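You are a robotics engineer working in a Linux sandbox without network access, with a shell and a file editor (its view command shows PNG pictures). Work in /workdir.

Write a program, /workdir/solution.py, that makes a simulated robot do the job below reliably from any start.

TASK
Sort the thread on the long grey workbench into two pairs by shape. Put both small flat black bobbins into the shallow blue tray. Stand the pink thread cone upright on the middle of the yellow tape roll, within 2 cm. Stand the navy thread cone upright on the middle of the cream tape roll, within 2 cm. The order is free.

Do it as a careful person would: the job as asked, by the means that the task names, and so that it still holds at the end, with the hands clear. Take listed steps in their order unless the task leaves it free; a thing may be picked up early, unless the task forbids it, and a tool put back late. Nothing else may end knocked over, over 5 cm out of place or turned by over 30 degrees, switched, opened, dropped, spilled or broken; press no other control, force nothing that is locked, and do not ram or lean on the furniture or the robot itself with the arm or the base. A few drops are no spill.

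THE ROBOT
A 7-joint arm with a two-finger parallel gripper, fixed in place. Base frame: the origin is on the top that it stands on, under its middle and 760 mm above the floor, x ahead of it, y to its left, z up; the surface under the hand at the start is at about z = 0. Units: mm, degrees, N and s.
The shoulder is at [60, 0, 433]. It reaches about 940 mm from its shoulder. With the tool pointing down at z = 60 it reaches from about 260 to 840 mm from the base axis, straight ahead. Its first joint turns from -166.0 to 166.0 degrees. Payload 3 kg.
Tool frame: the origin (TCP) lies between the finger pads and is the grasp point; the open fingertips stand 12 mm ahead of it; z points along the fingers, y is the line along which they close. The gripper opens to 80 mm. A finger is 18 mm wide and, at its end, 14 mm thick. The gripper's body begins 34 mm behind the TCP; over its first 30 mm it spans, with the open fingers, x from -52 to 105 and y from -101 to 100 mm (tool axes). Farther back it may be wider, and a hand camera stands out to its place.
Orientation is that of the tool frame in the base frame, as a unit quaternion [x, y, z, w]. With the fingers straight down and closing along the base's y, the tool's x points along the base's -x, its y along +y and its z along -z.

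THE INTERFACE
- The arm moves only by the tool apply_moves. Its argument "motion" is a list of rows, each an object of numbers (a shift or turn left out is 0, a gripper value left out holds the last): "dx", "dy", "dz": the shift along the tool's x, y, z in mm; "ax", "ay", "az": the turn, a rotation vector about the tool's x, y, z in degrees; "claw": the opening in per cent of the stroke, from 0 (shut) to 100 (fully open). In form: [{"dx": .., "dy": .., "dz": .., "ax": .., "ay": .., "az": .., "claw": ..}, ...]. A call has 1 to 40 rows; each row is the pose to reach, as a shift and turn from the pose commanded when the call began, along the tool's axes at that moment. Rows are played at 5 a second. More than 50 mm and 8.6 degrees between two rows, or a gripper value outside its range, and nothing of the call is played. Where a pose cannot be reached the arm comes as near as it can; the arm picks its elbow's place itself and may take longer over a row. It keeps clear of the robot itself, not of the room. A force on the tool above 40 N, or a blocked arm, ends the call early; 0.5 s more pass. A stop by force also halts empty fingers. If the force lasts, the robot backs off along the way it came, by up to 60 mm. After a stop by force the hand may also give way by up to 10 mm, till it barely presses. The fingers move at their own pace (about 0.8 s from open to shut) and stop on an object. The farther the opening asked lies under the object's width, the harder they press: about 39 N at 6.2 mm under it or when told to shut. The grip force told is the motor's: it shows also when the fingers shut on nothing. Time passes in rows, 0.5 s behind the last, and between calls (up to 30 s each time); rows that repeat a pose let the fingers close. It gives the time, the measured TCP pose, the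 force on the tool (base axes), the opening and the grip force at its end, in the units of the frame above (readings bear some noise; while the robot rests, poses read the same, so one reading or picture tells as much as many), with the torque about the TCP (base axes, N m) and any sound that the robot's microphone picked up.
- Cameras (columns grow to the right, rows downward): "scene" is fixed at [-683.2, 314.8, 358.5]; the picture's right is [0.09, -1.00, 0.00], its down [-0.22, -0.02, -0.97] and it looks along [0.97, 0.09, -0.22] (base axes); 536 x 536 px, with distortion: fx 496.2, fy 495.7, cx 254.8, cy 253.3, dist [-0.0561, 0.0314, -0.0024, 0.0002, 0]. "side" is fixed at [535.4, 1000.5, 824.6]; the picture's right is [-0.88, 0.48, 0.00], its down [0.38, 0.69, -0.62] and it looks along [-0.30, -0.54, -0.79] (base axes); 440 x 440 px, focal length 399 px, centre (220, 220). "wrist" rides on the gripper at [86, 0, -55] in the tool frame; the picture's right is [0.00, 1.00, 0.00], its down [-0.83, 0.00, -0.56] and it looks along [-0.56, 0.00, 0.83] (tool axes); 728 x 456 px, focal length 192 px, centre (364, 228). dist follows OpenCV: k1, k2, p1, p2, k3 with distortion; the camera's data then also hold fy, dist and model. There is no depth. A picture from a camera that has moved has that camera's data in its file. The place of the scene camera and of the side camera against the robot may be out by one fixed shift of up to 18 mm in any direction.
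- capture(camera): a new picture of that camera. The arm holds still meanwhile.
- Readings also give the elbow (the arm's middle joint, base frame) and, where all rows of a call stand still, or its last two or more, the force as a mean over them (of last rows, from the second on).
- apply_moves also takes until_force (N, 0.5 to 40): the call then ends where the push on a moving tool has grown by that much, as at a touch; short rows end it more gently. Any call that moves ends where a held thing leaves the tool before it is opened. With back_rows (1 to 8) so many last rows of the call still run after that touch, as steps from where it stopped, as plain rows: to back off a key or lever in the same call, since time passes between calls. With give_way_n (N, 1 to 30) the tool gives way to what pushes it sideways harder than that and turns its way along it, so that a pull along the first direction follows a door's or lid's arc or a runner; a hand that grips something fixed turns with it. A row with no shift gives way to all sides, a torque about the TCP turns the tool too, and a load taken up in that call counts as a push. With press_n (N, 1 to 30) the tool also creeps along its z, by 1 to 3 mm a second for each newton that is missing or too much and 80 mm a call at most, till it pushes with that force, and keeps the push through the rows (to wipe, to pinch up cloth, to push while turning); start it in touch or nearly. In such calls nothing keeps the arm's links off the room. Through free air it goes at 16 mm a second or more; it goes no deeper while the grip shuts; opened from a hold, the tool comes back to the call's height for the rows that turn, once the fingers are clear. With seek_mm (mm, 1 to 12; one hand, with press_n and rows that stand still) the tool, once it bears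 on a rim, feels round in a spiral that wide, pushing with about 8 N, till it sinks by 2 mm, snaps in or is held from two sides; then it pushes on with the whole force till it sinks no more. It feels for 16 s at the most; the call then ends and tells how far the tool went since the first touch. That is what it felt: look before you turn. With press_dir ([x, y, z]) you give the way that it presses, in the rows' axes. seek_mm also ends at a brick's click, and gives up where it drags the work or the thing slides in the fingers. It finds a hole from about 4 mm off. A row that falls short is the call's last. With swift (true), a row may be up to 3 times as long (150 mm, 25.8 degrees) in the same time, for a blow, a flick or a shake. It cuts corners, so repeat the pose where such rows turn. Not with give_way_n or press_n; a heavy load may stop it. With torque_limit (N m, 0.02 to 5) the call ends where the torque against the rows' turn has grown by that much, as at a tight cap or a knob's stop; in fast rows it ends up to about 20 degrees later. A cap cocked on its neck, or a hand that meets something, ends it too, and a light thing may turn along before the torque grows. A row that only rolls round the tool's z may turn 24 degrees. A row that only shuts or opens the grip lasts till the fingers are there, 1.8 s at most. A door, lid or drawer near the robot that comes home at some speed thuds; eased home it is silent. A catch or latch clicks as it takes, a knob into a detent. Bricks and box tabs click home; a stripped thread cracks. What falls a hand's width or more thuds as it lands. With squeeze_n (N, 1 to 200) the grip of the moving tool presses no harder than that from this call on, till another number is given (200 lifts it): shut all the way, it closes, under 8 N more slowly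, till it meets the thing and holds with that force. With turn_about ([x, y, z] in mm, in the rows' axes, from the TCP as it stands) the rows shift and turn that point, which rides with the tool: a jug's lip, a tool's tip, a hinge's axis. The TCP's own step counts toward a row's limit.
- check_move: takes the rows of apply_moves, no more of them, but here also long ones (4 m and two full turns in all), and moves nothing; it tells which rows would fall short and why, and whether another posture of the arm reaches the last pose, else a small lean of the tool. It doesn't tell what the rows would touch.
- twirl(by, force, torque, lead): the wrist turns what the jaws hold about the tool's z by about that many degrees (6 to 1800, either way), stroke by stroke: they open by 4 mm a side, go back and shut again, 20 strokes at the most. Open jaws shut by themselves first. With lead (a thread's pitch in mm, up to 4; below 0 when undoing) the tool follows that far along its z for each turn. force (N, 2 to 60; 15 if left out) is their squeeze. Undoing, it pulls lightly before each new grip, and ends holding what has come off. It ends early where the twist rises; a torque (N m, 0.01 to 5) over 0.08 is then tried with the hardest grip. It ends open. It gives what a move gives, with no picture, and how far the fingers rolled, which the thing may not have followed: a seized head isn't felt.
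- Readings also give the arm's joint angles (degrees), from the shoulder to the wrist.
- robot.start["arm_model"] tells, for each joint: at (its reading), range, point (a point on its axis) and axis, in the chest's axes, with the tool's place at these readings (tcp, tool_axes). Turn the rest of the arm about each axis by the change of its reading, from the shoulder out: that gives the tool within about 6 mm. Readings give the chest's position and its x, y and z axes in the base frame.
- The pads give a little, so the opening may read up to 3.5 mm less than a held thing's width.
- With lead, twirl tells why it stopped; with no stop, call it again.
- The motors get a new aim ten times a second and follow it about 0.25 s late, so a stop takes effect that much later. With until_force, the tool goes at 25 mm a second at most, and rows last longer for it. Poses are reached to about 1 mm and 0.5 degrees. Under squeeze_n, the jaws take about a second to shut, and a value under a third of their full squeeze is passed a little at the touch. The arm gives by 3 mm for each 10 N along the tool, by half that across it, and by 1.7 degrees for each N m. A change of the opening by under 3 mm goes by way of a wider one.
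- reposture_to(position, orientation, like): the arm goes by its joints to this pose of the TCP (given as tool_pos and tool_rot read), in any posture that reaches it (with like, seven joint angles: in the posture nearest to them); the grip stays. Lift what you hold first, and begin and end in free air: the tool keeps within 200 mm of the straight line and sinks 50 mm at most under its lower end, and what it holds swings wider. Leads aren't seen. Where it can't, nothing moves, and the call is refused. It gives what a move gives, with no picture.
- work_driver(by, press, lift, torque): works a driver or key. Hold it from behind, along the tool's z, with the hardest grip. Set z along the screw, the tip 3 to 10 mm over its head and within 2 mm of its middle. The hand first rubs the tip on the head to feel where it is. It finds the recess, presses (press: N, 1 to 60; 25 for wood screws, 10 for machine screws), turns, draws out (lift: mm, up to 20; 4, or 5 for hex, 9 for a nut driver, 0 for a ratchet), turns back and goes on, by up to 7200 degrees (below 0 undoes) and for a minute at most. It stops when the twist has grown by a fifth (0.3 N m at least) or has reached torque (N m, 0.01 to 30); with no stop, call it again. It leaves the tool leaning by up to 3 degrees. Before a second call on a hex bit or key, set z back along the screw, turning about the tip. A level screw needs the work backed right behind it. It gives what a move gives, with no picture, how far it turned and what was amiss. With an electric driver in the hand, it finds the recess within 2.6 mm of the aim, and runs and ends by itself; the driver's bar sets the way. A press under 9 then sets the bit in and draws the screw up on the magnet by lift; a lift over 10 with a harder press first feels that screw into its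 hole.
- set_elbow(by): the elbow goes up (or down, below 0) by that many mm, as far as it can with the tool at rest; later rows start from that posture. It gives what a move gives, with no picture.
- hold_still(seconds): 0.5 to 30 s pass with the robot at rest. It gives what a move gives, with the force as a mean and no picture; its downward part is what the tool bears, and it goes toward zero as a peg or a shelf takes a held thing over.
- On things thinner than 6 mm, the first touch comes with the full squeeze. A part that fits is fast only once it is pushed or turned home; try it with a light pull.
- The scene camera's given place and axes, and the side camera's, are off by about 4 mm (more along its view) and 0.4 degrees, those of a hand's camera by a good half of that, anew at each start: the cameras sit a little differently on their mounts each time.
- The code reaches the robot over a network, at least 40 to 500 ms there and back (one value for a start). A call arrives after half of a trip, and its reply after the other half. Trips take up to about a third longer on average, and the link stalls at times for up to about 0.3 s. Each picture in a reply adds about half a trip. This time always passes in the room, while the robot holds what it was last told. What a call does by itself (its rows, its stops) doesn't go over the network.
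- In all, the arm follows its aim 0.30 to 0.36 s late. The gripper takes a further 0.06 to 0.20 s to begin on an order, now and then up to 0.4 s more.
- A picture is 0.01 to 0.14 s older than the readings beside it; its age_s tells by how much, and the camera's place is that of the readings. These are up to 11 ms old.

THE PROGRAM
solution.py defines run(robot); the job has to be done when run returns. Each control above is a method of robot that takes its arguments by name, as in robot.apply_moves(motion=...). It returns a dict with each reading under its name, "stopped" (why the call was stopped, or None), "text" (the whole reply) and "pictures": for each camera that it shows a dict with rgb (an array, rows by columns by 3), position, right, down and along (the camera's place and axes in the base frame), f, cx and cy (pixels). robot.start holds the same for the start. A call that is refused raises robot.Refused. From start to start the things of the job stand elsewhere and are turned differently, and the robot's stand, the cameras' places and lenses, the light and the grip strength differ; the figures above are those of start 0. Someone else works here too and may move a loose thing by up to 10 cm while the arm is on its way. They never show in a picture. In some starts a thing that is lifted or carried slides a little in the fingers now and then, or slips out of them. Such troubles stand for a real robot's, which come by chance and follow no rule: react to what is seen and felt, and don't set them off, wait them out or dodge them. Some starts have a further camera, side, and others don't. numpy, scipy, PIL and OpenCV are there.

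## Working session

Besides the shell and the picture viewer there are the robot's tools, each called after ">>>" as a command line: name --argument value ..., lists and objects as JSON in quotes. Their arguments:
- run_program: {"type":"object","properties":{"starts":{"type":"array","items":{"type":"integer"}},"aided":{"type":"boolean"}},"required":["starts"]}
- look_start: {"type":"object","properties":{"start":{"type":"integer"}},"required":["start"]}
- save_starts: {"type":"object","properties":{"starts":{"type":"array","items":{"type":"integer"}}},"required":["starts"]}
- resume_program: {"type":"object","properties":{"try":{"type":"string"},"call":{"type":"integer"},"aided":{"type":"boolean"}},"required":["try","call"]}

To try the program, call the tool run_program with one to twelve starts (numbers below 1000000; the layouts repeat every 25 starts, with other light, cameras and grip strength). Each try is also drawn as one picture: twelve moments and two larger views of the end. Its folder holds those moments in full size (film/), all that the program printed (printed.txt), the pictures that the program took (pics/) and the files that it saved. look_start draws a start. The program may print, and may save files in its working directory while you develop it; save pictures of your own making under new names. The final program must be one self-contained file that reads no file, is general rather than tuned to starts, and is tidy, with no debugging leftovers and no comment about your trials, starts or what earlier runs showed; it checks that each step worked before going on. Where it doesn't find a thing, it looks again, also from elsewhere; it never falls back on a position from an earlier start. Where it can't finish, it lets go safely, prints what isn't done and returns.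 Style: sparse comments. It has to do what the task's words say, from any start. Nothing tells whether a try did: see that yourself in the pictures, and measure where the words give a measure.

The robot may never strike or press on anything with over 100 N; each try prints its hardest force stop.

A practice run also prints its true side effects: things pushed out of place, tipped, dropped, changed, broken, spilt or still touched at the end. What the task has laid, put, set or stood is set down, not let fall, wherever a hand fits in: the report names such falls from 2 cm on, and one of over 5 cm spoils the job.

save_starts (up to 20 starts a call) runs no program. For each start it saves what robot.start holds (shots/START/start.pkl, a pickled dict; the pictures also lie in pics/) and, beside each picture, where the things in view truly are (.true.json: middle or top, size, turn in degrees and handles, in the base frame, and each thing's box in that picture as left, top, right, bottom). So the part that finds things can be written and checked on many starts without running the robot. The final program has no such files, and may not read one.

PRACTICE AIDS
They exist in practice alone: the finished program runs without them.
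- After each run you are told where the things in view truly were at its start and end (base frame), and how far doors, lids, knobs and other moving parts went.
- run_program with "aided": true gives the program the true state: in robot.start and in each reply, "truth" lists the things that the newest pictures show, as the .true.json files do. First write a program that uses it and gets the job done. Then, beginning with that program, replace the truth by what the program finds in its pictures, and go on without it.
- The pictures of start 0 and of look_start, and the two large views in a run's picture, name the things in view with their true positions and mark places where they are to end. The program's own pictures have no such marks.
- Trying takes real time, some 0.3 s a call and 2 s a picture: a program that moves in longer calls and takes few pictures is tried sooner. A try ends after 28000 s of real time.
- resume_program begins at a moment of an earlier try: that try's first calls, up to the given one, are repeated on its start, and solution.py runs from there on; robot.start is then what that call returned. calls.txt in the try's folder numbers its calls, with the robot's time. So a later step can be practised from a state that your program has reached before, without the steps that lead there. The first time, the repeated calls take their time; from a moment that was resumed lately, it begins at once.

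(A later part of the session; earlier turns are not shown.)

>>> run_program --starts '[324,325,326,327,328,329,330,331,332,333,334,335]' --aided false

```text
start 324: the program ran to its end; ended at 182 s after 133 calls; force stops 0; side effects: none; picture: runs/046_start324/film.png
truly, at the start (base frame, mm): full bobbin middle [479.0, 313.0, 5.0], turned -126.0 degrees; bobbin tray top [513.0, 211.0, 2.0], turned -52.0 degrees; full bobbin middle [347.0, 165.0, 5.0], turned 119.0 degrees; pink thread cone middle [453.0, 443.0, 55.0], turned -69.0 degrees; yellow tape roll middle [680.0, 491.0, 7.0], turned -9.0 degrees; navy thread cone middle [303.0, 285.0, 55.0], turned 160.0 degrees; masking tape roll middle [397.0, 38.0, 23.0], turned 20.0 degrees
truly, at the end (base frame, mm): full bobbin middle [526.0, 220.0, 9.0], turned -127.0 degrees; bobbin tray top [514.0, 211.0, 2.0], turned -52.0 degrees; full bobbin middle [502.0, 202.0, 9.0], turned 97.0 degrees; pink thread cone middle [680.0, 491.0, 68.0], turned -68.0 degrees; yellow tape roll middle [680.0, 491.0, 7.0], turned -9.0 degrees; navy thread cone middle [397.0, 38.0, 99.0], turned 115.0 degrees; masking tape roll middle [397.0, 38.0, 23.0], turned 21.0 degrees; bobbin tray middle [514.0, 211.0, 8.0], turned -52.0 degrees; thread spool middle [438.0, 297.0, 22.0], turned -135.0 degrees
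Done: both bobbins lie in the tray and both cones stand on their rolls.

start 325: the program ran to its end; ended at 237 s after 154 calls; force stops 0; side effects: none; picture: runs/046_start325/film.png
truly, at the start (base frame, mm): full bobbin middle [21.0, 339.0, 5.0], turned 129.0 degrees; bobbin tray top [383.0, 654.0, 2.0], turned 125.0 degrees; full bobbin middle [300.0, 628.0, 5.0], turned 0.0 degrees; pink thread cone middle [244.0, 503.0, 55.0], turned -88.0 degrees; yellow tape roll middle [182.0, 362.0, 7.0], turned 4.0 degrees; navy thread cone middle [541.0, 697.0, 55.0], turned -110.0 degrees; masking tape roll middle [349.0, 824.0, 23.0], turned 45.0 degrees; thread spool middle [335.0, 584.0, 22.0], turned 45.0 degrees; bobbin tray middle [383.0, 654.0, 8.0], turned 125.0 degrees
truly, at the end (base frame, mm): full bobbin middle [371.0, 649.0, 9.0], turned 24.0 degrees; bobbin tray top [383.0, 655.0, 2.0], turned 125.0 degrees; full bobbin middle [394.0, 663.0, 9.0], turned -97.0 degrees; pink thread cone middle [183.0, 363.0, 68.0], turned -84.0 degrees; yellow tape roll middle [183.0, 362.0, 7.0], turned 4.0 degrees; navy thread cone middle [350.0, 826.0, 99.0], turned -83.0 degrees; masking tape roll middle [349.0, 825.0, 23.0], turned 45.0 degrees; thread spool middle [335.0, 584.0, 22.0], turned 45.0 degrees; bobbin tray middle [383.0, 655.0, 8.0], turned 125.0 degrees
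Trouble with the navy cone: stopped in row 9: the held thing left the tool; the commanded pose is now the measured one. Looking again.
Done: both bobbins lie in the tray and both cones stand on their rolls.

start 326: the program ran to its end; ended at 192 s after 128 calls; force stops 0; side effects: none; picture: runs/046_start326/film.png
truly, at the start (base frame, mm): full bobbin middle [379.0, 110.0, 5.0], turned -82.0 degrees; bobbin tray top [414.0, 551.0, 2.0], turned 43.0 degrees; full bobbin middle [571.0, 361.0, 5.0], turned 99.0 degrees; pink thread cone middle [588.0, 250.0, 55.0], turned -89.0 degrees; yellow tape roll middle [281.0, 397.0, 7.0], turned 47.0 degrees; navy thread cone middle [632.0, 610.0, 55.0], turned 3.0 degrees; masking tape roll middle [667.0, 428.0, 23.0], turned -99.0 degrees; thread spool middle [464.0, 322.0, 22.0], turned 45.0 degrees
truly, at the end (base frame, mm): full bobbin middle [422.0, 542.0, 9.0], turned 30.0 degrees; bobbin tray top [414.0, 551.0, 2.0], turned 43.0 degrees; full bobbin middle [406.0, 561.0, 9.0], turned 174.0 degrees; pink thread cone middle [282.0, 398.0, 68.0], turned -51.0 degrees; yellow tape roll middle [281.0, 397.0, 7.0], turned 47.0 degrees; navy thread cone middle [665.0, 427.0, 99.0], turned -4.0 degrees; masking tape roll middle [666.0, 428.0, 23.0], turned -98.0 degrees; thread spool middle [464.0, 322.0, 22.0], turned 45.0 degrees; bobbin tray middle [414.0, 551.0, 8.0], turned 43.0 degrees
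Done: both bobbins lie in the tray and both cones stand on their rolls.

start 327: the program ran to its end; ended at 217 s after 131 calls; force stops 0; side effects: none; picture: runs/046_start327/film.png
truly, at the start (base frame, mm): full bobbin middle [325.0, 35.0, 5.0], turned 39.0 degrees; bobbin tray top [432.0, 422.0, 2.0], turned 31.0 degrees; full bobbin middle [557.0, 446.0, 5.0], turned 75.0 degrees; pink thread cone middle [526.0, 223.0, 55.0], turned 173.0 degrees; yellow tape roll middle [307.0, 187.0, 7.0], turned 6.0 degrees; navy thread cone middle [649.0, 369.0, 55.0], turned -100.0 degrees; masking tape roll middle [610.0, 688.0, 23.0], turned 121.0 degrees; thread spool middle [521.0, 379.0, 22.0], turned 45.0 degrees
truly, at the end (base frame, mm): full bobbin middle [439.0, 411.0, 9.0], turned 159.0 degrees; bobbin tray top [433.0, 423.0, 2.0], turned 32.0 degrees; full bobbin middle [425.0, 435.0, 9.0], turned 165.0 degrees; pink thread cone middle [307.0, 187.0, 68.0], turned -180.0 degrees; yellow tape roll middle [307.0, 187.0, 7.0], turned 6.0 degrees; navy thread cone middle [611.0, 689.0, 99.0], turned -107.0 degrees; masking tape roll middle [611.0, 688.0, 23.0], turned 121.0 degrees; thread spool middle [521.0, 379.0, 22.0], turned 45.0 degrees; bobbin tray middle [433.0, 423.0, 8.0], turned 32.0 degrees
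Done: both bobbins lie in the tray and both cones stand on their rolls.

start 328: the program ran to its end; ended at 193 s after 129 calls; force stops 0; side effects: none; picture: runs/046_start328/film.png
truly, at the start (base frame, mm): full bobbin middle [321.0, -11.0, 5.0], turned 9.0 degrees; bobbin tray top [507.0, 236.0, 2.0], turned -3.0 degrees; full bobbin middle [483.0, 171.0, 5.0], turned 96.0 degrees; pink thread cone middle [621.0, 58.0, 55.0], turned 107.0 degrees; yellow tape roll middle [111.0, 299.0, 7.0], turned -48.0 degrees; navy thread cone middle [929.0, 6.0, 55.0], turned -124.0 degrees; masking tape roll middle [665.0, 274.0, 23.0], turned -166.0 degrees; thread spool middle [524.0, 100.0, 22.0], turned 0.0 degrees; bobbin tray middle [507.0, 236.0, 8.0], turned -3.0 degrees
truly, at the end (base frame, mm): full bobbin middle [509.0, 250.0, 9.0], turned 99.0 degrees; bobbin tray top [507.0, 236.0, 2.0], turned -3.0 degrees; full bobbin middle [506.0, 223.0, 9.0], turned 102.0 degrees; pink thread cone middle [111.0, 300.0, 68.0], turned 175.0 degrees; yellow tape roll middle [111.0, 299.0, 7.0], turned -48.0 degrees; navy thread cone middle [665.0, 274.0, 99.0], turned -131.0 degrees; masking tape roll middle [665.0, 274.0, 23.0], turned -166.0 degrees; thread spool middle [524.0, 100.0, 22.0], turned 0.0 degrees; bobbin tray middle [507.0, 236.0, 8.0], turned -3.0 degrees
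Done: both bobbins lie in the tray and both cones stand on their rolls.

start 329: the program ran to its end; ended at 230 s after 140 calls; force stops 0; side effects: none; picture: runs/046_start329/film.png
truly, at the start (base frame, mm): full bobbin middle [269.0, -147.0, 5.0], turned -86.0 degrees; bobbin tray top [555.0, -22.0, 2.0], turned 163.0 degrees; full bobbin middle [598.0, -100.0, 5.0], turned 16.0 degrees; pink thread cone middle [621.0, -257.0, 55.0], turned 132.0 degrees; yellow tape roll middle [358.0, 117.0, 7.0], turned -90.0 degrees; navy thread cone middle [899.0, -29.0, 55.0], turned -5.0 degrees; masking tape roll middle [797.0, -190.0, 23.0], turned -33.0 degrees; bobbin tray middle [555.0, -22.0, 8.0], turned 163.0 degrees; thread spool middle [550.0, -194.0, 22.0], turned 0.0 degrees
truly, at the end (base frame, mm): full bobbin middle [560.0, -9.0, 9.0], turned 65.0 degrees; bobbin tray top [556.0, -22.0, 2.0], turned 163.0 degrees; full bobbin middle [551.0, -36.0, 9.0], turned -172.0 degrees; pink thread cone middle [359.0, 118.0, 68.0], turned 141.0 degrees; yellow tape roll middle [358.0, 117.0, 7.0], turned -90.0 degrees; navy thread cone middle [797.0, -189.0, 99.0], turned -13.0 degrees; masking tape roll middle [797.0, -190.0, 23.0], turned -33.0 degrees; thread spool middle [550.0, -194.0, 22.0], turned 0.0 degrees; bobbin tray middle [556.0, -22.0, 8.0], turned 163.0 degrees
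Done: both bobbins lie in the tray and both cones stand on their rolls.

start 330: the program ran to its end; ended at 238 s after 145 calls; force stops 0; side effects: none; picture: runs/046_start330/film.png
truly, at the start (base frame, mm): full bobbin middle [306.0, 234.0, 5.0], turned -83.0 degrees; bobbin tray top [515.0, 680.0, 2.0], turned -53.0 degrees; full bobbin middle [753.0, 477.0, 5.0], turned 67.0 degrees; pink thread cone middle [485.0, 370.0, 55.0], turned 101.0 degrees; yellow tape roll middle [412.0, 289.0, 7.0], turned 145.0 degrees; navy thread cone middle [618.0, 496.0, 55.0], turned -121.0 degrees; masking tape roll middle [697.0, 563.0, 23.0], turned 123.0 degrees
truly, at the end (base frame, mm): full bobbin middle [503.0, 673.0, 9.0], turned -164.0 degrees; bobbin tray top [515.0, 681.0, 2.0], turned -53.0 degrees; full bobbin middle [526.0, 689.0, 9.0], turned 50.0 degrees; pink thread cone middle [413.0, 290.0, 68.0], turned 102.0 degrees; yellow tape roll middle [413.0, 289.0, 7.0], turned 145.0 degrees; navy thread cone middle [696.0, 562.0, 99.0], turned -120.0 degrees; masking tape roll middle [697.0, 563.0, 23.0], turned 123.0 degrees; thread spool middle [541.0, 470.0, 22.0], turned 45.0 degrees; bobbin tray middle [515.0, 681.0, 8.0], turned -53.0 degrees
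Done: both bobbins lie in the tray and both cones stand on their rolls.

start 331: the program ran to its end; ended at 195 s after 126 calls; force stops 0; side effects: none; picture: runs/046_start331/film.png
truly, at the start (base frame, mm): full bobbin middle [131.0, 724.0, 5.0], turned 64.0 degrees; bobbin tray top [397.0, 500.0, 2.0], turned -90.0 degrees; full bobbin middle [268.0, 216.0, 5.0], turned 1.0 degrees; pink thread cone middle [300.0, 797.0, 55.0], turned -142.0 degrees; yellow tape roll middle [281.0, 638.0, 7.0], turned 153.0 degrees; navy thread cone middle [146.0, 308.0, 55.0], turned -161.0 degrees; masking tape roll middle [407.0, 320.0, 23.0], turned -90.0 degrees; thread spool middle [247.0, 500.0, 22.0], turned -90.0 degrees
truly, at the end (base frame, mm): full bobbin middle [385.0, 500.0, 9.0], turned -25.0 degrees; bobbin tray top [397.0, 501.0, 2.0], turned -90.0 degrees; full bobbin middle [411.0, 500.0, 9.0], turned -52.0 degrees; pink thread cone middle [282.0, 638.0, 68.0], turned -142.0 degrees; yellow tape roll middle [281.0, 638.0, 7.0], turned 153.0 degrees; navy thread cone middle [407.0, 320.0, 99.0], turned 169.0 degrees; masking tape roll middle [407.0, 320.0, 23.0], turned -90.0 degrees; bobbin tray middle [397.0, 501.0, 8.0], turned -90.0 degrees; thread spool middle [247.0, 500.0, 22.0], turned -90.0 degrees
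Done: both bobbins lie in the tray and both cones stand on their rolls.

start 332: the program ran to its end; ended at 202 s after 134 calls; force stops 0; side effects: none; picture: runs/046_start332/film.png
truly, at the start (base frame, mm): full bobbin middle [251.0, 399.0, 5.0], turned 57.0 degrees; bobbin tray top [469.0, 190.0, 2.0], turned 144.0 degrees; full bobbin middle [681.0, 412.0, 5.0], turned 157.0 degrees; pink thread cone middle [339.0, 102.0, 55.0], turned -130.0 degrees; yellow tape roll middle [344.0, 351.0, 7.0], turned 131.0 degrees; navy thread cone middle [592.0, 282.0, 55.0], turned 89.0 degrees; masking tape roll middle [552.0, 655.0, 23.0], turned -30.0 degrees; thread spool middle [420.0, 279.0, 22.0], turned 45.0 degrees
truly, at the end (base frame, mm): full bobbin middle [479.0, 201.0, 9.0], turned 57.0 degrees; bobbin tray top [469.0, 190.0, 2.0], turned 144.0 degrees; full bobbin middle [460.0, 178.0, 9.0], turned 160.0 degrees; pink thread cone middle [346.0, 352.0, 68.0], turned -107.0 degrees; yellow tape roll middle [344.0, 351.0, 7.0], turned 131.0 degrees; navy thread cone middle [552.0, 656.0, 99.0], turned 113.0 degrees; masking tape roll middle [552.0, 656.0, 23.0], turned -30.0 degrees; thread spool middle [420.0, 279.0, 22.0], turned 45.0 degrees; bobbin tray middle [469.0, 190.0, 8.0], turned 144.0 degrees
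Done: both bobbins lie in the tray and both cones stand on their rolls.

start 333: the program ran to its end; ended at 179 s after 123 calls; force stops 0; side effects: none; picture: runs/046_start333/film.png
truly, at the start (base frame, mm): full bobbin middle [580.0, 20.0, 5.0], turned 116.0 degrees; bobbin tray top [399.0, -54.0, 2.0], turned -139.0 degrees; full bobbin middle [280.0, 206.0, 5.0], turned -82.0 degrees; pink thread cone middle [785.0, 138.0, 55.0], turned 40.0 degrees; yellow tape roll middle [826.0, -85.0, 7.0], turned -6.0 degrees; navy thread cone middle [249.0, 296.0, 55.0], turned 91.0 degrees; masking tape roll middle [494.0, 82.0, 23.0], turned -63.0 degrees; bobbin tray middle [399.0, -54.0, 8.0], turned -139.0 degrees
truly, at the end (base frame, mm): full bobbin middle [405.0, -67.0, 9.0], turned 77.0 degrees; bobbin tray top [399.0, -54.0, 2.0], turned -139.0 degrees; full bobbin middle [389.0, -44.0, 9.0], turned -172.0 degrees; pink thread cone middle [829.0, -85.0, 68.0], turned 32.0 degrees; yellow tape roll middle [827.0, -85.0, 7.0], turned -6.0 degrees; navy thread cone middle [493.0, 82.0, 99.0], turned 46.0 degrees; masking tape roll middle [494.0, 82.0, 23.0], turned -63.0 degrees; bobbin tray middle [399.0, -54.0, 8.0], turned -139.0 degrees
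Done: both bobbins lie in the tray and both cones stand on their rolls.

start 334: the program ran to its end; ended at 248 s after 128 calls; force stops 0; side effects: none; picture: runs/046_start334/film.png
truly, at the start (base frame, mm): full bobbin middle [600.0, 324.0, 5.0], turned -89.0 degrees; bobbin tray top [734.0, 185.0, 2.0], turned -135.0 degrees; full bobbin middle [520.0, 272.0, 5.0], turned 77.0 degrees; pink thread cone middle [551.0, 484.0, 55.0], turned -121.0 degrees; yellow tape roll middle [759.0, 427.0, 7.0], turned 139.0 degrees; navy thread cone middle [431.0, 203.0, 55.0], turned -161.0 degrees; masking tape roll middle [566.0, 153.0, 23.0], turned -109.0 degrees
truly, at the end (base frame, mm): full bobbin middle [726.0, 193.0, 9.0], turned -60.0 degrees; bobbin tray top [735.0, 186.0, 2.0], turned -135.0 degrees; full bobbin middle [744.0, 176.0, 9.0], turned 74.0 degrees; pink thread cone middle [761.0, 428.0, 68.0], turned -128.0 degrees; yellow tape roll middle [760.0, 427.0, 7.0], turned 139.0 degrees; navy thread cone middle [566.0, 152.0, 99.0], turned -170.0 degrees; masking tape roll middle [566.0, 153.0, 23.0], turned -109.0 degrees; bobbin tray middle [735.0, 186.0, 8.0], turned -135.0 degrees; thread spool middle [628.0, 291.0, 22.0], turned -135.0 degrees
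Done: both bobbins lie in the tray and both cones stand on their rolls.

start 335: the program ran to its end; ended at 233 s after 145 calls; force stops 0; side effects: none; picture: runs/046_start335/film.png
truly, at the start (base frame, mm): full bobbin middle [460.0, 588.0, 5.0], turned 69.0 degrees; bobbin tray top [461.0, 184.0, 2.0], turned 84.0 degrees; full bobbin middle [338.0, 426.0, 5.0], turned -146.0 degrees; pink thread cone middle [674.0, 594.0, 55.0], turned -21.0 degrees; yellow tape roll middle [735.0, 487.0, 7.0], turned 137.0 degrees; navy thread cone middle [274.0, 117.0, 55.0], turned -100.0 degrees; masking tape roll middle [366.0, 9.0, 23.0], turned -27.0 degrees; bobbin tray middle [461.0, 184.0, 8.0], turned 84.0 degrees; thread spool middle [492.0, 351.0, 22.0], turned -135.0 degrees
truly, at the end (base frame, mm): full bobbin middle [475.0, 180.0, 9.0], turned 16.0 degrees; bobbin tray top [461.0, 184.0, 2.0], turned 84.0 degrees; full bobbin middle [446.0, 187.0, 9.0], turned 159.0 degrees; pink thread cone middle [736.0, 487.0, 68.0], turned -28.0 degrees; yellow tape roll middle [735.0, 487.0, 7.0], turned 137.0 degrees; navy thread cone middle [366.0, 9.0, 99.0], turned -122.0 degrees; masking tape roll middle [366.0, 9.0, 23.0], turned -27.0 degrees; thread spool middle [492.0, 351.0, 22.0], turned -135.0 degrees; bobbin tray middle [461.0, 184.0, 8.0], turned 84.0 degrees
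Done: both bobbins lie in the tray and both cones stand on their rolls.
```

View /workdir/runs/046_start325/film.png

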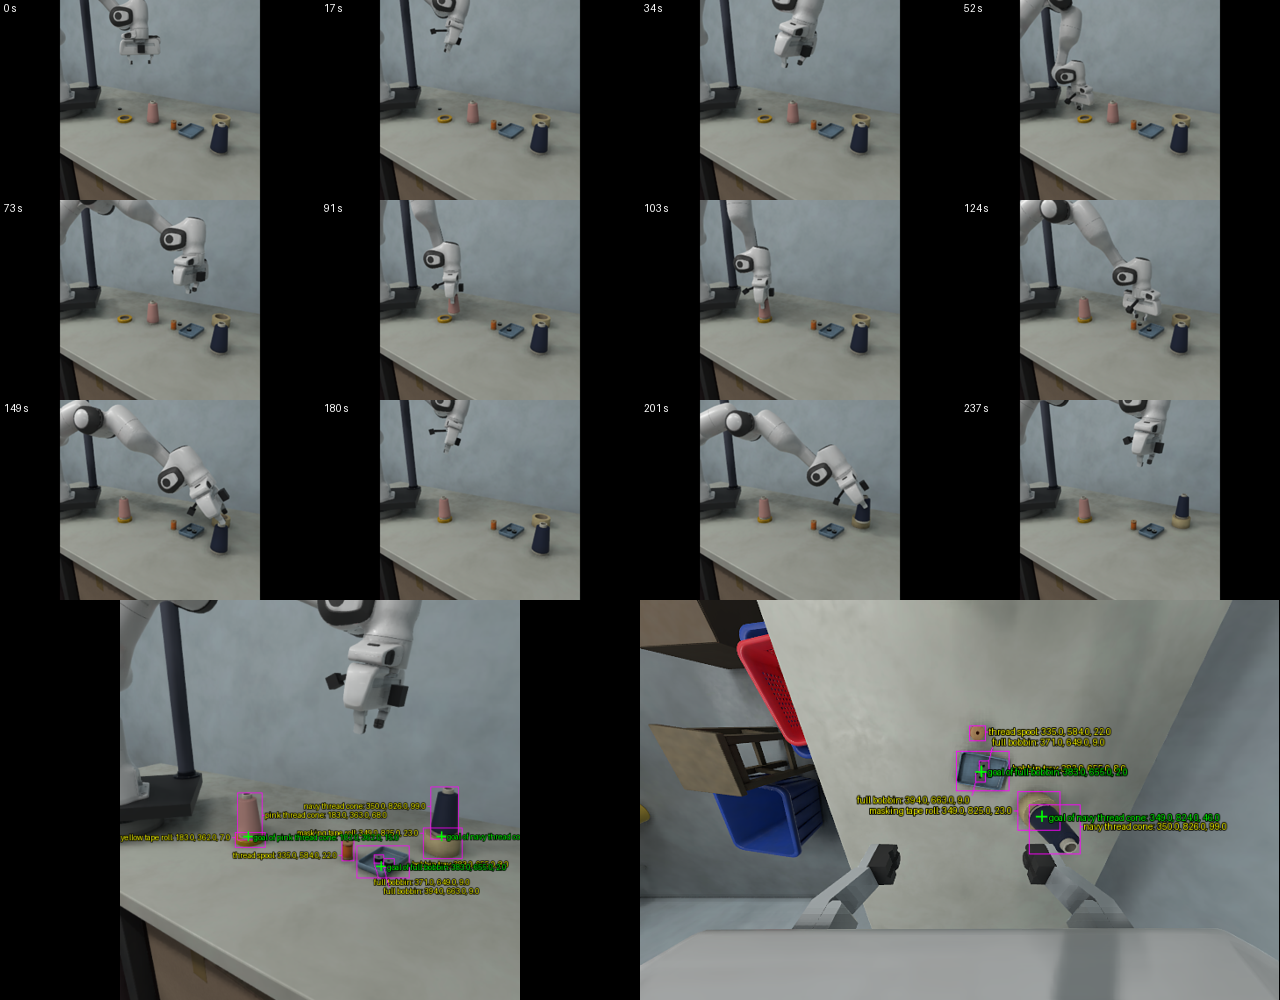

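View /workdir/runs/046_start333/film.png

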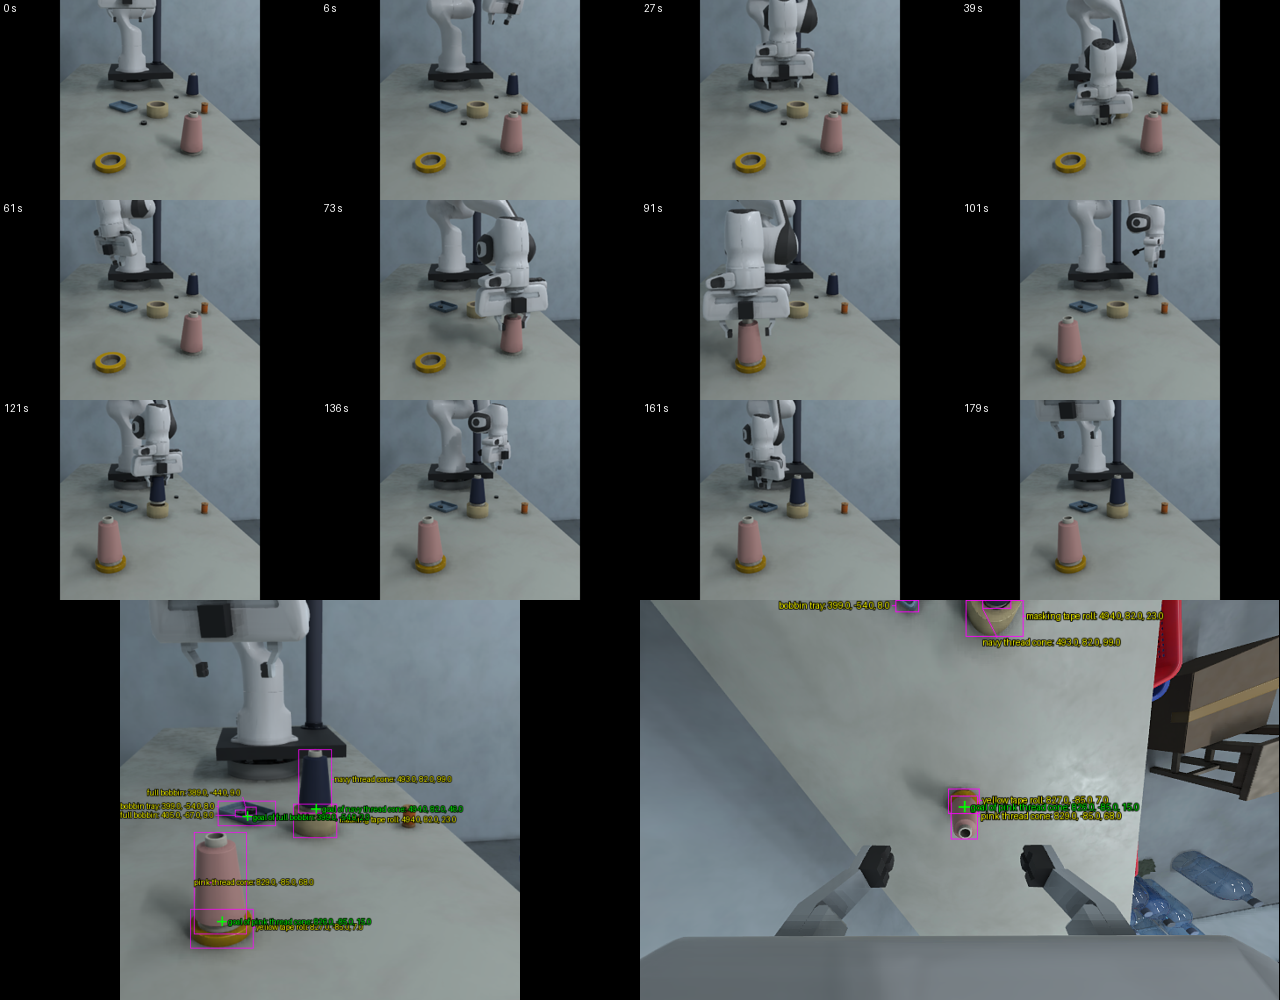

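>>> run_program --starts '[336,337,338,339,340,341,342,343,344,345,346,347]' --aided false

```text
start 336: the program ran to its end; ended at 189 s after 130 calls; force stops 0; side effects: none; picture: runs/047_start336/film.png
truly, at the start (base frame, mm): full bobbin middle [554.0, -145.0, 5.0], turned 79.0 degrees; bobbin tray top [500.0, -408.0, 2.0], turned 180.0 degrees; full bobbin middle [445.0, -222.0, 5.0], turned -148.0 degrees; pink thread cone middle [767.0, -181.0, 55.0], turned -12.0 degrees; yellow tape roll middle [812.0, -286.0, 7.0], turned 79.0 degrees; navy thread cone middle [421.0, -123.0, 55.0], turned -173.0 degrees; masking tape roll middle [143.0, -300.0, 23.0], turned -114.0 degrees; thread spool middle [500.0, -258.0, 22.0], turned 180.0 degrees
truly, at the end (base frame, mm): full bobbin middle [502.0, -397.0, 9.0], turned 168.0 degrees; bobbin tray top [501.0, -409.0, 2.0], turned 180.0 degrees; full bobbin middle [500.0, -420.0, 9.0], turned 158.0 degrees; pink thread cone middle [813.0, -287.0, 68.0], turned -11.0 degrees; yellow tape roll middle [812.0, -286.0, 7.0], turned 79.0 degrees; navy thread cone middle [142.0, -300.0, 99.0], turned 134.0 degrees; masking tape roll middle [143.0, -300.0, 23.0], turned -114.0 degrees; bobbin tray middle [501.0, -409.0, 8.0], turned 180.0 degrees; thread spool middle [500.0, -258.0, 22.0], turned 180.0 degrees
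Done: both bobbins lie in the tray and both cones stand on their rolls.

start 337: the program ran to its end; ended at 176 s after 126 calls; force stops 0; side effects: none; picture: runs/047_start337/film.png
truly, at the start (base frame, mm): full bobbin middle [239.0, 294.0, 5.0], turned 138.0 degrees; bobbin tray top [476.0, 269.0, 2.0], turned 35.0 degrees; full bobbin middle [439.0, 9.0, 5.0], turned 19.0 degrees; pink thread cone middle [325.0, 266.0, 55.0], turned 40.0 degrees; yellow tape roll middle [262.0, 124.0, 7.0], turned -104.0 degrees; navy thread cone middle [906.0, 59.0, 55.0], turned 13.0 degrees; masking tape roll middle [747.0, 263.0, 23.0], turned 161.0 degrees; bobbin tray middle [476.0, 269.0, 8.0], turned 35.0 degrees
truly, at the end (base frame, mm): full bobbin middle [469.0, 279.0, 9.0], turned -172.0 degrees; bobbin tray top [476.0, 269.0, 2.0], turned 35.0 degrees; full bobbin middle [484.0, 258.0, 9.0], turned -56.0 degrees; pink thread cone middle [263.0, 125.0, 68.0], turned 32.0 degrees; yellow tape roll middle [262.0, 124.0, 7.0], turned -104.0 degrees; navy thread cone middle [747.0, 263.0, 99.0], turned 20.0 degrees; masking tape roll middle [747.0, 263.0, 23.0], turned 161.0 degrees; thread spool middle [501.0, 100.0, 22.0], turned 0.0 degrees; bobbin tray middle [476.0, 269.0, 8.0], turned 35.0 degrees
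Done: both bobbins lie in the tray and both cones stand on their rolls.

start 338: the program ran to its end; ended at 256 s after 184 calls; force stops 0; side effects: none; picture: runs/047_start338/film.png
truly, at the start (base frame, mm): full bobbin middle [127.0, -226.0, 5.0], turned -10.0 degrees; bobbin tray top [535.0, -196.0, 2.0], turned -35.0 degrees; full bobbin middle [447.0, -598.0, 5.0], turned 76.0 degrees; pink thread cone middle [221.0, -309.0, 55.0], turned 40.0 degrees; yellow tape roll middle [229.0, 4.0, 7.0], turned 171.0 degrees; navy thread cone middle [603.0, -649.0, 55.0], turned 125.0 degrees; masking tape roll middle [752.0, -471.0, 23.0], turned 71.0 degrees; bobbin tray middle [535.0, -196.0, 8.0], turned -35.0 degrees; thread spool middle [385.0, -315.0, 22.0], turned -45.0 degrees
truly, at the end (base frame, mm): full bobbin middle [509.0, -180.0, 9.0], turned 29.0 degrees; bobbin tray top [535.0, -197.0, 2.0], turned -35.0 degrees; full bobbin middle [541.0, -190.0, 9.0], turned -141.0 degrees; pink thread cone middle [230.0, 4.0, 68.0], turned 106.0 degrees; yellow tape roll middle [229.0, 4.0, 7.0], turned 171.0 degrees; navy thread cone middle [752.0, -471.0, 99.0], turned 139.0 degrees; masking tape roll middle [752.0, -471.0, 23.0], turned 71.0 degrees; thread spool middle [385.0, -315.0, 22.0], turned -45.0 degrees; bobbin tray middle [535.0, -197.0, 8.0], turned -35.0 degrees
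Trouble with the second bobbin: stopped in row 20: the held thing left the tool; the commanded pose is now the measured one. Looking again.
Done: both bobbins lie in the tray and both cones stand on their rolls.

start 339: the program ran to its end; ended at 169 s after 127 calls; force stops 0; side effects: none; picture: runs/047_start339/film.png
truly, at the start (base frame, mm): full bobbin middle [349.0, 175.0, 5.0], turned 73.0 degrees; bobbin tray top [404.0, 272.0, 2.0], turned -114.0 degrees; full bobbin middle [719.0, 119.0, 5.0], turned 118.0 degrees; pink thread cone middle [333.0, 91.0, 55.0], turned 100.0 degrees; yellow tape roll middle [170.0, 289.0, 7.0], turned -73.0 degrees; navy thread cone middle [745.0, 222.0, 55.0], turned -70.0 degrees; masking tape roll middle [680.0, 429.0, 23.0], turned 0.0 degrees; thread spool middle [500.0, 269.0, 22.0], turned 0.0 degrees; bobbin tray middle [404.0, 272.0, 8.0], turned -114.0 degrees
truly, at the end (base frame, mm): full bobbin middle [418.0, 267.0, 9.0], turned 172.0 degrees; bobbin tray top [404.0, 272.0, 2.0], turned -114.0 degrees; full bobbin middle [392.0, 279.0, 9.0], turned 50.0 degrees; pink thread cone middle [170.0, 290.0, 68.0], turned 152.0 degrees; yellow tape roll middle [170.0, 289.0, 7.0], turned -73.0 degrees; navy thread cone middle [680.0, 429.0, 99.0], turned -55.0 degrees; masking tape roll middle [680.0, 429.0, 23.0], turned 0.0 degrees; thread spool middle [500.0, 269.0, 22.0], turned 0.0 degrees; bobbin tray middle [404.0, 272.0, 8.0], turned -114.0 degrees
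Done: both bobbins lie in the tray and both cones stand on their rolls.

start 340: the program ran to its end; ended at 179 s after 127 calls; force stops 0; side effects: none; picture: runs/047_start340/film.png
truly, at the start (base frame, mm): full bobbin middle [351.0, 133.0, 5.0], turned -29.0 degrees; bobbin tray top [550.0, 386.0, 2.0], turned 0.0 degrees; full bobbin middle [634.0, 62.0, 5.0], turned 154.0 degrees; pink thread cone middle [213.0, 220.0, 55.0], turned 58.0 degrees; yellow tape roll middle [370.0, 396.0, 7.0], turned 0.0 degrees; navy thread cone middle [893.0, 208.0, 55.0], turned 59.0 degrees; masking tape roll middle [768.0, 206.0, 23.0], turned -162.0 degrees; bobbin tray middle [550.0, 386.0, 8.0], turned 0.0 degrees; thread spool middle [550.0, 236.0, 22.0], turned 0.0 degrees
truly, at the end (base frame, mm): full bobbin middle [549.0, 398.0, 9.0], turned 38.0 degrees; bobbin tray top [550.0, 386.0, 2.0], turned 0.0 degrees; full bobbin middle [550.0, 372.0, 9.0], turned -123.0 degrees; pink thread cone middle [371.0, 396.0, 68.0], turned 52.0 degrees; yellow tape roll middle [370.0, 396.0, 7.0], turned 0.0 degrees; navy thread cone middle [769.0, 206.0, 99.0], turned 59.0 degrees; masking tape roll middle [768.0, 206.0, 23.0], turned -162.0 degrees; thread spool middle [550.0, 236.0, 22.0], turned 0.0 degrees; bobbin tray middle [550.0, 386.0, 8.0], turned 0.0 degrees
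Done: both bobbins lie in the tray and both cones stand on their rolls.

start 341: the program ran to its end; ended at 237 s after 148 calls; force stops 0; side effects: none; picture: runs/047_start341/film.png
truly, at the start (base frame, mm): full bobbin middle [243.0, -642.0, 5.0], turned -44.0 degrees; bobbin tray top [214.0, -508.0, 2.0], turned 167.0 degrees; full bobbin middle [133.0, -460.0, 5.0], turned 134.0 degrees; pink thread cone middle [494.0, -716.0, 55.0], turned 76.0 degrees; yellow tape roll middle [445.0, -499.0, 7.0], turned -122.0 degrees; navy thread cone middle [262.0, -344.0, 55.0], turned 149.0 degrees; masking tape roll middle [19.0, -210.0, 23.0], turned 97.0 degrees; thread spool middle [308.0, -450.0, 22.0], turned 135.0 degrees; bobbin tray middle [214.0, -508.0, 8.0], turned 167.0 degrees
truly, at the end (base frame, mm): full bobbin middle [210.0, -521.0, 9.0], turned -83.0 degrees; bobbin tray top [214.0, -508.0, 2.0], turned 167.0 degrees; full bobbin middle [216.0, -494.0, 9.0], turned -135.0 degrees; pink thread cone middle [446.0, -500.0, 68.0], turned 91.0 degrees; yellow tape roll middle [445.0, -499.0, 7.0], turned -122.0 degrees; navy thread cone middle [19.0, -209.0, 99.0], turned 112.0 degrees; masking tape roll middle [19.0, -210.0, 23.0], turned 97.0 degrees; thread spool middle [308.0, -450.0, 22.0], turned 135.0 degrees; bobbin tray middle [214.0, -508.0, 8.0], turned 167.0 degrees
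Trouble with the pink cone: stopped in row 8: the held thing left the tool; the commanded pose is now the measured one. Looking again.
Done: both bobbins lie in the tray and both cones stand on their rolls.

start 342: the program ran to its end; ended at 575 s after 295 calls; force stops 0; side effects: none; picture: runs/047_start342/film.png
truly, at the start (base frame, mm): full bobbin middle [-8.0, 278.0, 5.0], turned -168.0 degrees; bobbin tray top [190.0, 658.0, 2.0], turned 45.0 degrees; full bobbin middle [351.0, 584.0, 5.0], turned 20.0 degrees; pink thread cone middle [417.0, 494.0, 55.0], turned 168.0 degrees; yellow tape roll middle [111.0, 334.0, 7.0], turned -168.0 degrees; navy thread cone middle [485.0, 699.0, 55.0], turned -60.0 degrees; masking tape roll middle [311.0, 793.0, 23.0], turned 45.0 degrees; thread spool middle [296.0, 552.0, 22.0], turned 45.0 degrees
truly, at the end (base frame, mm): full bobbin middle [-51.0, 209.0, 5.0], turned -171.0 degrees; bobbin tray top [190.0, 659.0, 2.0], turned 45.0 degrees; full bobbin middle [181.0, 669.0, 9.0], turned 104.0 degrees; pink thread cone middle [111.0, 335.0, 68.0], turned 168.0 degrees; yellow tape roll middle [111.0, 334.0, 7.0], turned -168.0 degrees; navy thread cone middle [311.0, 794.0, 99.0], turned -43.0 degrees; masking tape roll middle [311.0, 793.0, 23.0], turned 45.0 degrees; thread spool middle [296.0, 552.0, 22.0], turned 45.0 degrees; bobbin tray middle [190.0, 659.0, 8.0], turned 45.0 degrees
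Trouble: the second bobbin is no longer where it was. Looking again.
Trouble with the navy cone: stopped in row 9: the held thing left the tool; the commanded pose is now the measured one. Looking again.
Not done: the second bobbin is not seen in the tray.

start 343: the program ran to its end; ended at 243 s after 156 calls; force stops 0; side effects: none; picture: runs/047_start343/film.png
truly, at the start (base frame, mm): full bobbin middle [223.0, 117.0, 5.0], turned -95.0 degrees; bobbin tray top [612.0, -95.0, 2.0], turned -45.0 degrees; full bobbin middle [616.0, -494.0, 5.0], turned -144.0 degrees; pink thread cone middle [366.0, -129.0, 55.0], turned -34.0 degrees; yellow tape roll middle [379.0, -15.0, 7.0], turned 43.0 degrees; navy thread cone middle [684.0, -466.0, 55.0], turned 143.0 degrees; masking tape roll middle [747.0, -215.0, 23.0], turned -45.0 degrees; thread spool middle [506.0, -201.0, 22.0], turned -45.0 degrees; bobbin tray middle [612.0, -95.0, 8.0], turned -45.0 degrees
truly, at the end (base frame, mm): full bobbin middle [621.0, -84.0, 9.0], turned -55.0 degrees; bobbin tray top [613.0, -95.0, 2.0], turned -45.0 degrees; full bobbin middle [603.0, -104.0, 9.0], turned -55.0 degrees; pink thread cone middle [381.0, -15.0, 68.0], turned -20.0 degrees; yellow tape roll middle [379.0, -15.0, 7.0], turned 43.0 degrees; navy thread cone middle [746.0, -215.0, 99.0], turned 158.0 degrees; masking tape roll middle [747.0, -215.0, 23.0], turned -45.0 degrees; thread spool middle [506.0, -201.0, 22.0], turned -45.0 degrees; bobbin tray middle [613.0, -95.0, 8.0], turned -45.0 degrees
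Trouble with the second bobbin: stopped in row 20: the held thing left the tool; the commanded pose is now the measured one. Looking again.
Done: both bobbins lie in the tray and both cones stand on their rolls.

start 344: the program ran to its end; ended at 240 s after 148 calls; force stops 0; side effects: none; picture: runs/047_start344/film.png
truly, at the start (base frame, mm): full bobbin middle [285.0, 105.0, 5.0], turned 148.0 degrees; bobbin tray top [474.0, 618.0, 2.0], turned -118.0 degrees; full bobbin middle [614.0, 204.0, 5.0], turned 139.0 degrees; pink thread cone middle [583.0, 271.0, 55.0], turned -146.0 degrees; yellow tape roll middle [429.0, 173.0, 7.0], turned -79.0 degrees; navy thread cone middle [537.0, 361.0, 55.0], turned -136.0 degrees; masking tape roll middle [671.0, 578.0, 23.0], turned -10.0 degrees; thread spool middle [454.0, 312.0, 22.0], turned 45.0 degrees
truly, at the end (base frame, mm): full bobbin middle [462.0, 625.0, 9.0], turned 81.0 degrees; bobbin tray top [474.0, 619.0, 2.0], turned -117.0 degrees; full bobbin middle [486.0, 612.0, 9.0], turned 90.0 degrees; pink thread cone middle [430.0, 174.0, 68.0], turned 169.0 degrees; yellow tape roll middle [429.0, 173.0, 7.0], turned -79.0 degrees; navy thread cone middle [670.0, 577.0, 99.0], turned -136.0 degrees; masking tape roll middle [671.0, 577.0, 23.0], turned -10.0 degrees; thread spool middle [454.0, 312.0, 22.0], turned 45.0 degrees; bobbin tray middle [474.0, 619.0, 8.0], turned -117.0 degrees
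Done: both bobbins lie in the tray and both cones stand on their rolls.

start 345: the program ran to its end; ended at 186 s after 128 calls; force stops 0; side effects: none; picture: runs/047_start345/film.png
truly, at the start (base frame, mm): full bobbin middle [548.0, 294.0, 5.0], turned 172.0 degrees; bobbin tray top [653.0, 125.0, 2.0], turned -135.0 degrees; full bobbin middle [305.0, 249.0, 5.0], turned -37.0 degrees; pink thread cone middle [554.0, 436.0, 55.0], turned 19.0 degrees; yellow tape roll middle [738.0, 352.0, 7.0], turned 75.0 degrees; navy thread cone middle [451.0, 229.0, 55.0], turned 26.0 degrees; masking tape roll middle [429.0, 8.0, 23.0], turned -106.0 degrees; thread spool middle [547.0, 231.0, 22.0], turned -135.0 degrees; bobbin tray middle [653.0, 125.0, 8.0], turned -135.0 degrees
truly, at the end (base frame, mm): full bobbin middle [645.0, 134.0, 9.0], turned -128.0 degrees; bobbin tray top [654.0, 125.0, 2.0], turned -135.0 degrees; full bobbin middle [667.0, 115.0, 9.0], turned -112.0 degrees; pink thread cone middle [739.0, 352.0, 68.0], turned 4.0 degrees; yellow tape roll middle [738.0, 352.0, 7.0], turned 75.0 degrees; navy thread cone middle [429.0, 8.0, 99.0], turned 3.0 degrees; masking tape roll middle [429.0, 9.0, 23.0], turned -106.0 degrees; bobbin tray middle [654.0, 125.0, 8.0], turned -135.0 degrees; thread spool middle [547.0, 231.0, 22.0], turned -135.0 degrees
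Done: both bobbins lie in the tray and both cones stand on their rolls.

start 346: the program ran to its end; ended at 308 s after 200 calls; force stops 0; side effects: none; picture: runs/047_start346/film.png
truly, at the start (base frame, mm): full bobbin middle [836.0, 45.0, 5.0], turned 9.0 degrees; bobbin tray top [433.0, -299.0, 2.0], turned -153.0 degrees; full bobbin middle [659.0, -181.0, 5.0], turned -145.0 degrees; pink thread cone middle [571.0, -215.0, 55.0], turned 74.0 degrees; yellow tape roll middle [837.0, -77.0, 7.0], turned 49.0 degrees; navy thread cone middle [350.0, -131.0, 55.0], turned -53.0 degrees; masking tape roll middle [186.0, -268.0, 23.0], turned 131.0 degrees; bobbin tray middle [433.0, -299.0, 8.0], turned -153.0 degrees
truly, at the end (base frame, mm): full bobbin middle [439.0, -312.0, 9.0], turned -109.0 degrees; bobbin tray top [433.0, -299.0, 2.0], turned -153.0 degrees; full bobbin middle [427.0, -286.0, 9.0], turned 132.0 degrees; pink thread cone middle [838.0, -78.0, 68.0], turned 125.0 degrees; yellow tape roll middle [837.0, -77.0, 7.0], turned 49.0 degrees; navy thread cone middle [186.0, -268.0, 99.0], turned -82.0 degrees; masking tape roll middle [186.0, -268.0, 23.0], turned 131.0 degrees; thread spool middle [600.0, -140.0, 22.0], turned 180.0 degrees; bobbin tray middle [433.0, -299.0, 8.0], turned -153.0 degrees
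Trouble with the second bobbin: stopped in row 22: the held thing left the tool; the commanded pose is now the measured one. Looking again.
Trouble with the navy cone: stopped in row 10: the held thing left the tool; the commanded pose is now the measured one. Looking again.
Done: both bobbins lie in the tray and both cones stand on their rolls.

start 347: the program ran to its end; ended at 189 s after 124 calls; force stops 0; side effects: none; picture: runs/047_start347/film.png
truly, at the start (base frame, mm): full bobbin middle [672.0, 63.0, 5.0], turned -21.0 degrees; bobbin tray top [567.0, -220.0, 2.0], turned -17.0 degrees; full bobbin middle [255.0, -57.0, 5.0], turned -7.0 degrees; pink thread cone middle [681.0, 142.0, 55.0], turned -102.0 degrees; yellow tape roll middle [929.0, -84.0, 7.0], turned 89.0 degrees; navy thread cone middle [316.0, -198.0, 55.0], turned 141.0 degrees; masking tape roll middle [173.0, -215.0, 23.0], turned -64.0 degrees; thread spool middle [590.0, -50.0, 22.0], turned 180.0 degrees
truly, at the end (base frame, mm): full bobbin middle [563.0, -234.0, 9.0], turned 47.0 degrees; bobbin tray top [567.0, -220.0, 2.0], turned -17.0 degrees; full bobbin middle [570.0, -208.0, 9.0], turned 53.0 degrees; pink thread cone middle [931.0, -84.0, 68.0], turned -155.0 degrees; yellow tape roll middle [929.0, -84.0, 7.0], turned 89.0 degrees; navy thread cone middle [173.0, -216.0, 99.0], turned 118.0 degrees; masking tape roll middle [173.0, -215.0, 23.0], turned -64.0 degrees; bobbin tray middle [567.0, -220.0, 8.0], turned -17.0 degrees; thread spool middle [590.0, -50.0, 22.0], turned 180.0 degrees
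Done: both bobbins lie in the tray and both cones stand on their rolls.
```

View /workdir/runs/047_start342/film.png

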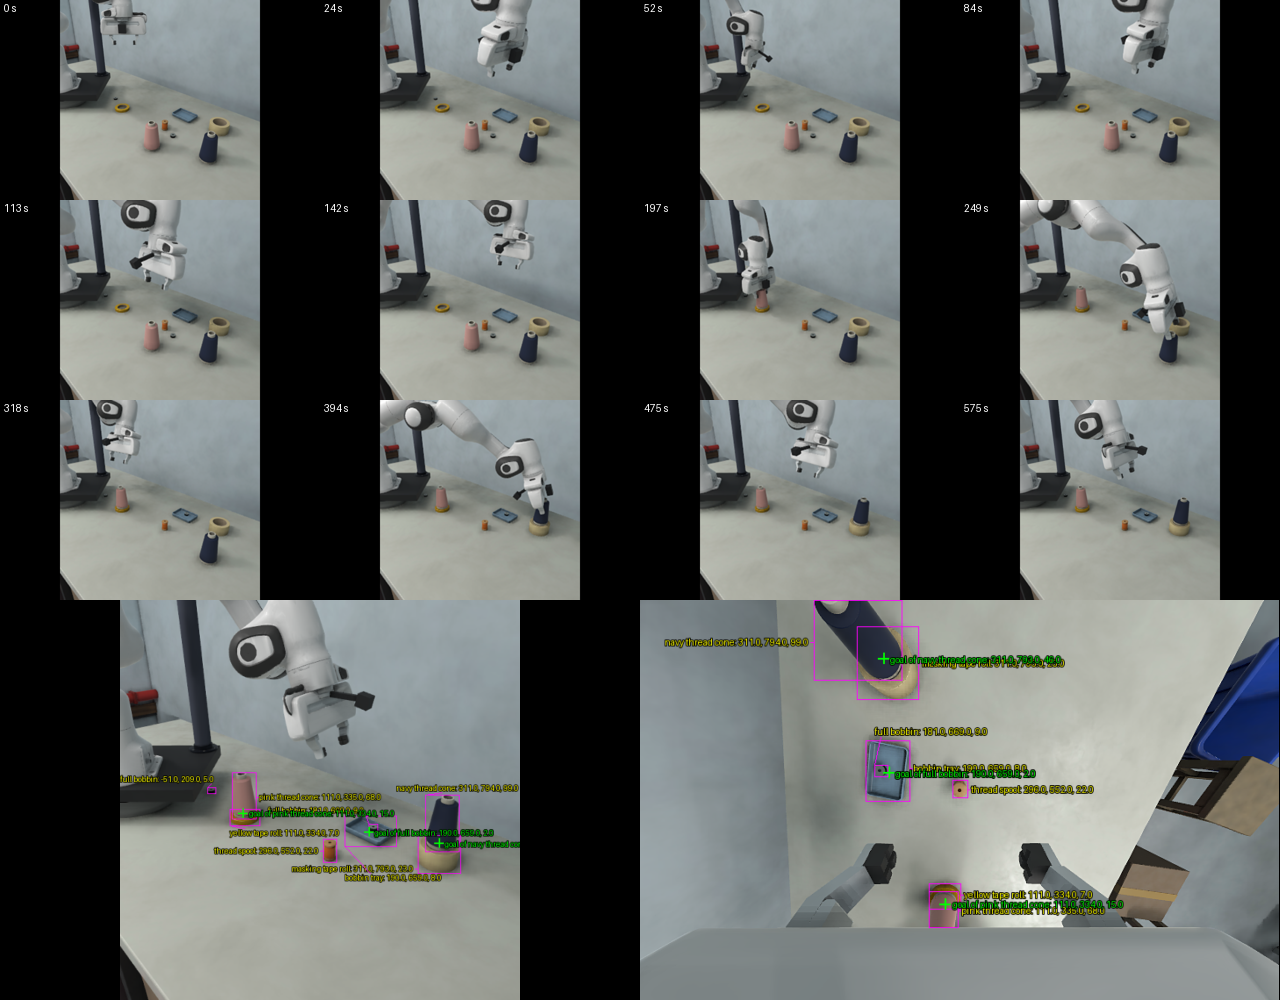

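```bash
cd /workdir/runs/047_start342; ls; ls pics | grep png | tr '\n' ' '; echo; cut -c1-170 calls.txt | head -60
```

```text
calls.txt
film
film.png
pics
printed.txt
solution.py
000_scene.png 000_side.png 000_wrist.png 001_scene.png 002_side.png 005_wrist.png 009_wrist.png 013_wrist.png 017_wrist.png 024_wrist.png 026_wrist.png 029_wrist.png 034_wrist.png 040_wrist.png 044_wrist.png 048_wrist.png 052_wrist.png 053_scene.png 054_side.png 058_wrist.png 061_wrist.png 067_wrist.png 071_wrist.png 075_wrist.png 078_wrist.png 083_wrist.png 087_wrist.png 092_wrist.png 095_wrist.png 100_wrist.png 103_wrist.png 113_wrist.png 116_wrist.png 120_wrist.png 125_wrist.png 130_wrist.png 132_wrist.png 134_wrist.png 140_wrist.png 143_wrist.png 149_wrist.png 153_wrist.png 156_wrist.png 158_wrist.png 170_wrist.png 173_wrist.png 177_wrist.png 180_wrist.png 181_scene.png 182_side.png 185_wrist.png 188_wrist.png 192_wrist.png 195_wrist.png 198_wrist.png 202_wrist.png 205_wrist.png 209_wrist.png 213_wrist.png 217_wrist.png 219_wrist.png 221_wrist.png 232_wrist.png 235_wrist.png 238_wrist.png 243_wrist.png 246_wrist.png 249_wrist.png 253_wrist.png 256_wrist.png 257_scene.png 258_side.png 261_wrist.png 264_wrist.png 267_wrist.png 271_wrist.png 274_wrist.png 277_wrist.png 280_wrist.png 285_wrist.png 288_wrist.png 292_wrist.png 295_wrist.png 299_wrist.png 302_wrist.png 303_scene.png 304_side.png 307_wrist.png 310_wrist.png 314_wrist.png 317_wrist.png 321_wrist.png 324_wrist.png 327_wrist.png 331_wrist.png 334_wrist.png 
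1 0.2 s capture
2 0.6 s capture
3 1.1 s check_move
4 4.0 s apply_moves
5 4.2 s capture
6 4.6 s check_move
7 7.5 s apply_moves
8 7.7 s capture
9 17.5 s check_move
10 20.6 s apply_moves
11 20.8 s capture
12 21.2 s check_move
13 24.0 s apply_moves
14 24.2 s capture
15 28.5 s check_move
16 33.0 s apply_moves
17 36.8 s apply_moves
18 38.5 s apply_moves
19 38.7 s capture
20 42.2 s apply_moves
21 42.5 s capture
22 45.8 s apply_moves
23 46.0 s capture
24 49.0 s apply_moves
25 50.6 s apply_moves
26 52.1 s apply_moves
27 52.3 s capture
28 55.3 s apply_moves
29 55.6 s check_move
30 60.7 s apply_moves
31 64.6 s apply_moves
32 64.8 s capture
33 65.2 s check_move
34 68.2 s apply_moves
35 68.4 s capture
36 77.6 s check_move
37 80.8 s apply_moves
38 81.0 s capture
39 81.4 s check_move
40 84.4 s apply_moves
41 84.6 s capture
42 94.6 s capture
43 95.5 s capture
44 96.9 s check_move
45 100.8 s apply_moves
46 101.0 s capture
47 101.4 s check_move
48 106.0 s apply_moves
49 106.2 s capture
50 108.4 s check_move
51 112.9 s apply_moves
52 114.5 s apply_moves
53 114.7 s capture
54 115.1 s check_move
55 119.6 s apply_moves
56 119.8 s capture
57 122.5 s check_move
58 127.0 s apply_moves
59 127.2 s capture
60 127.6 s check_move
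```

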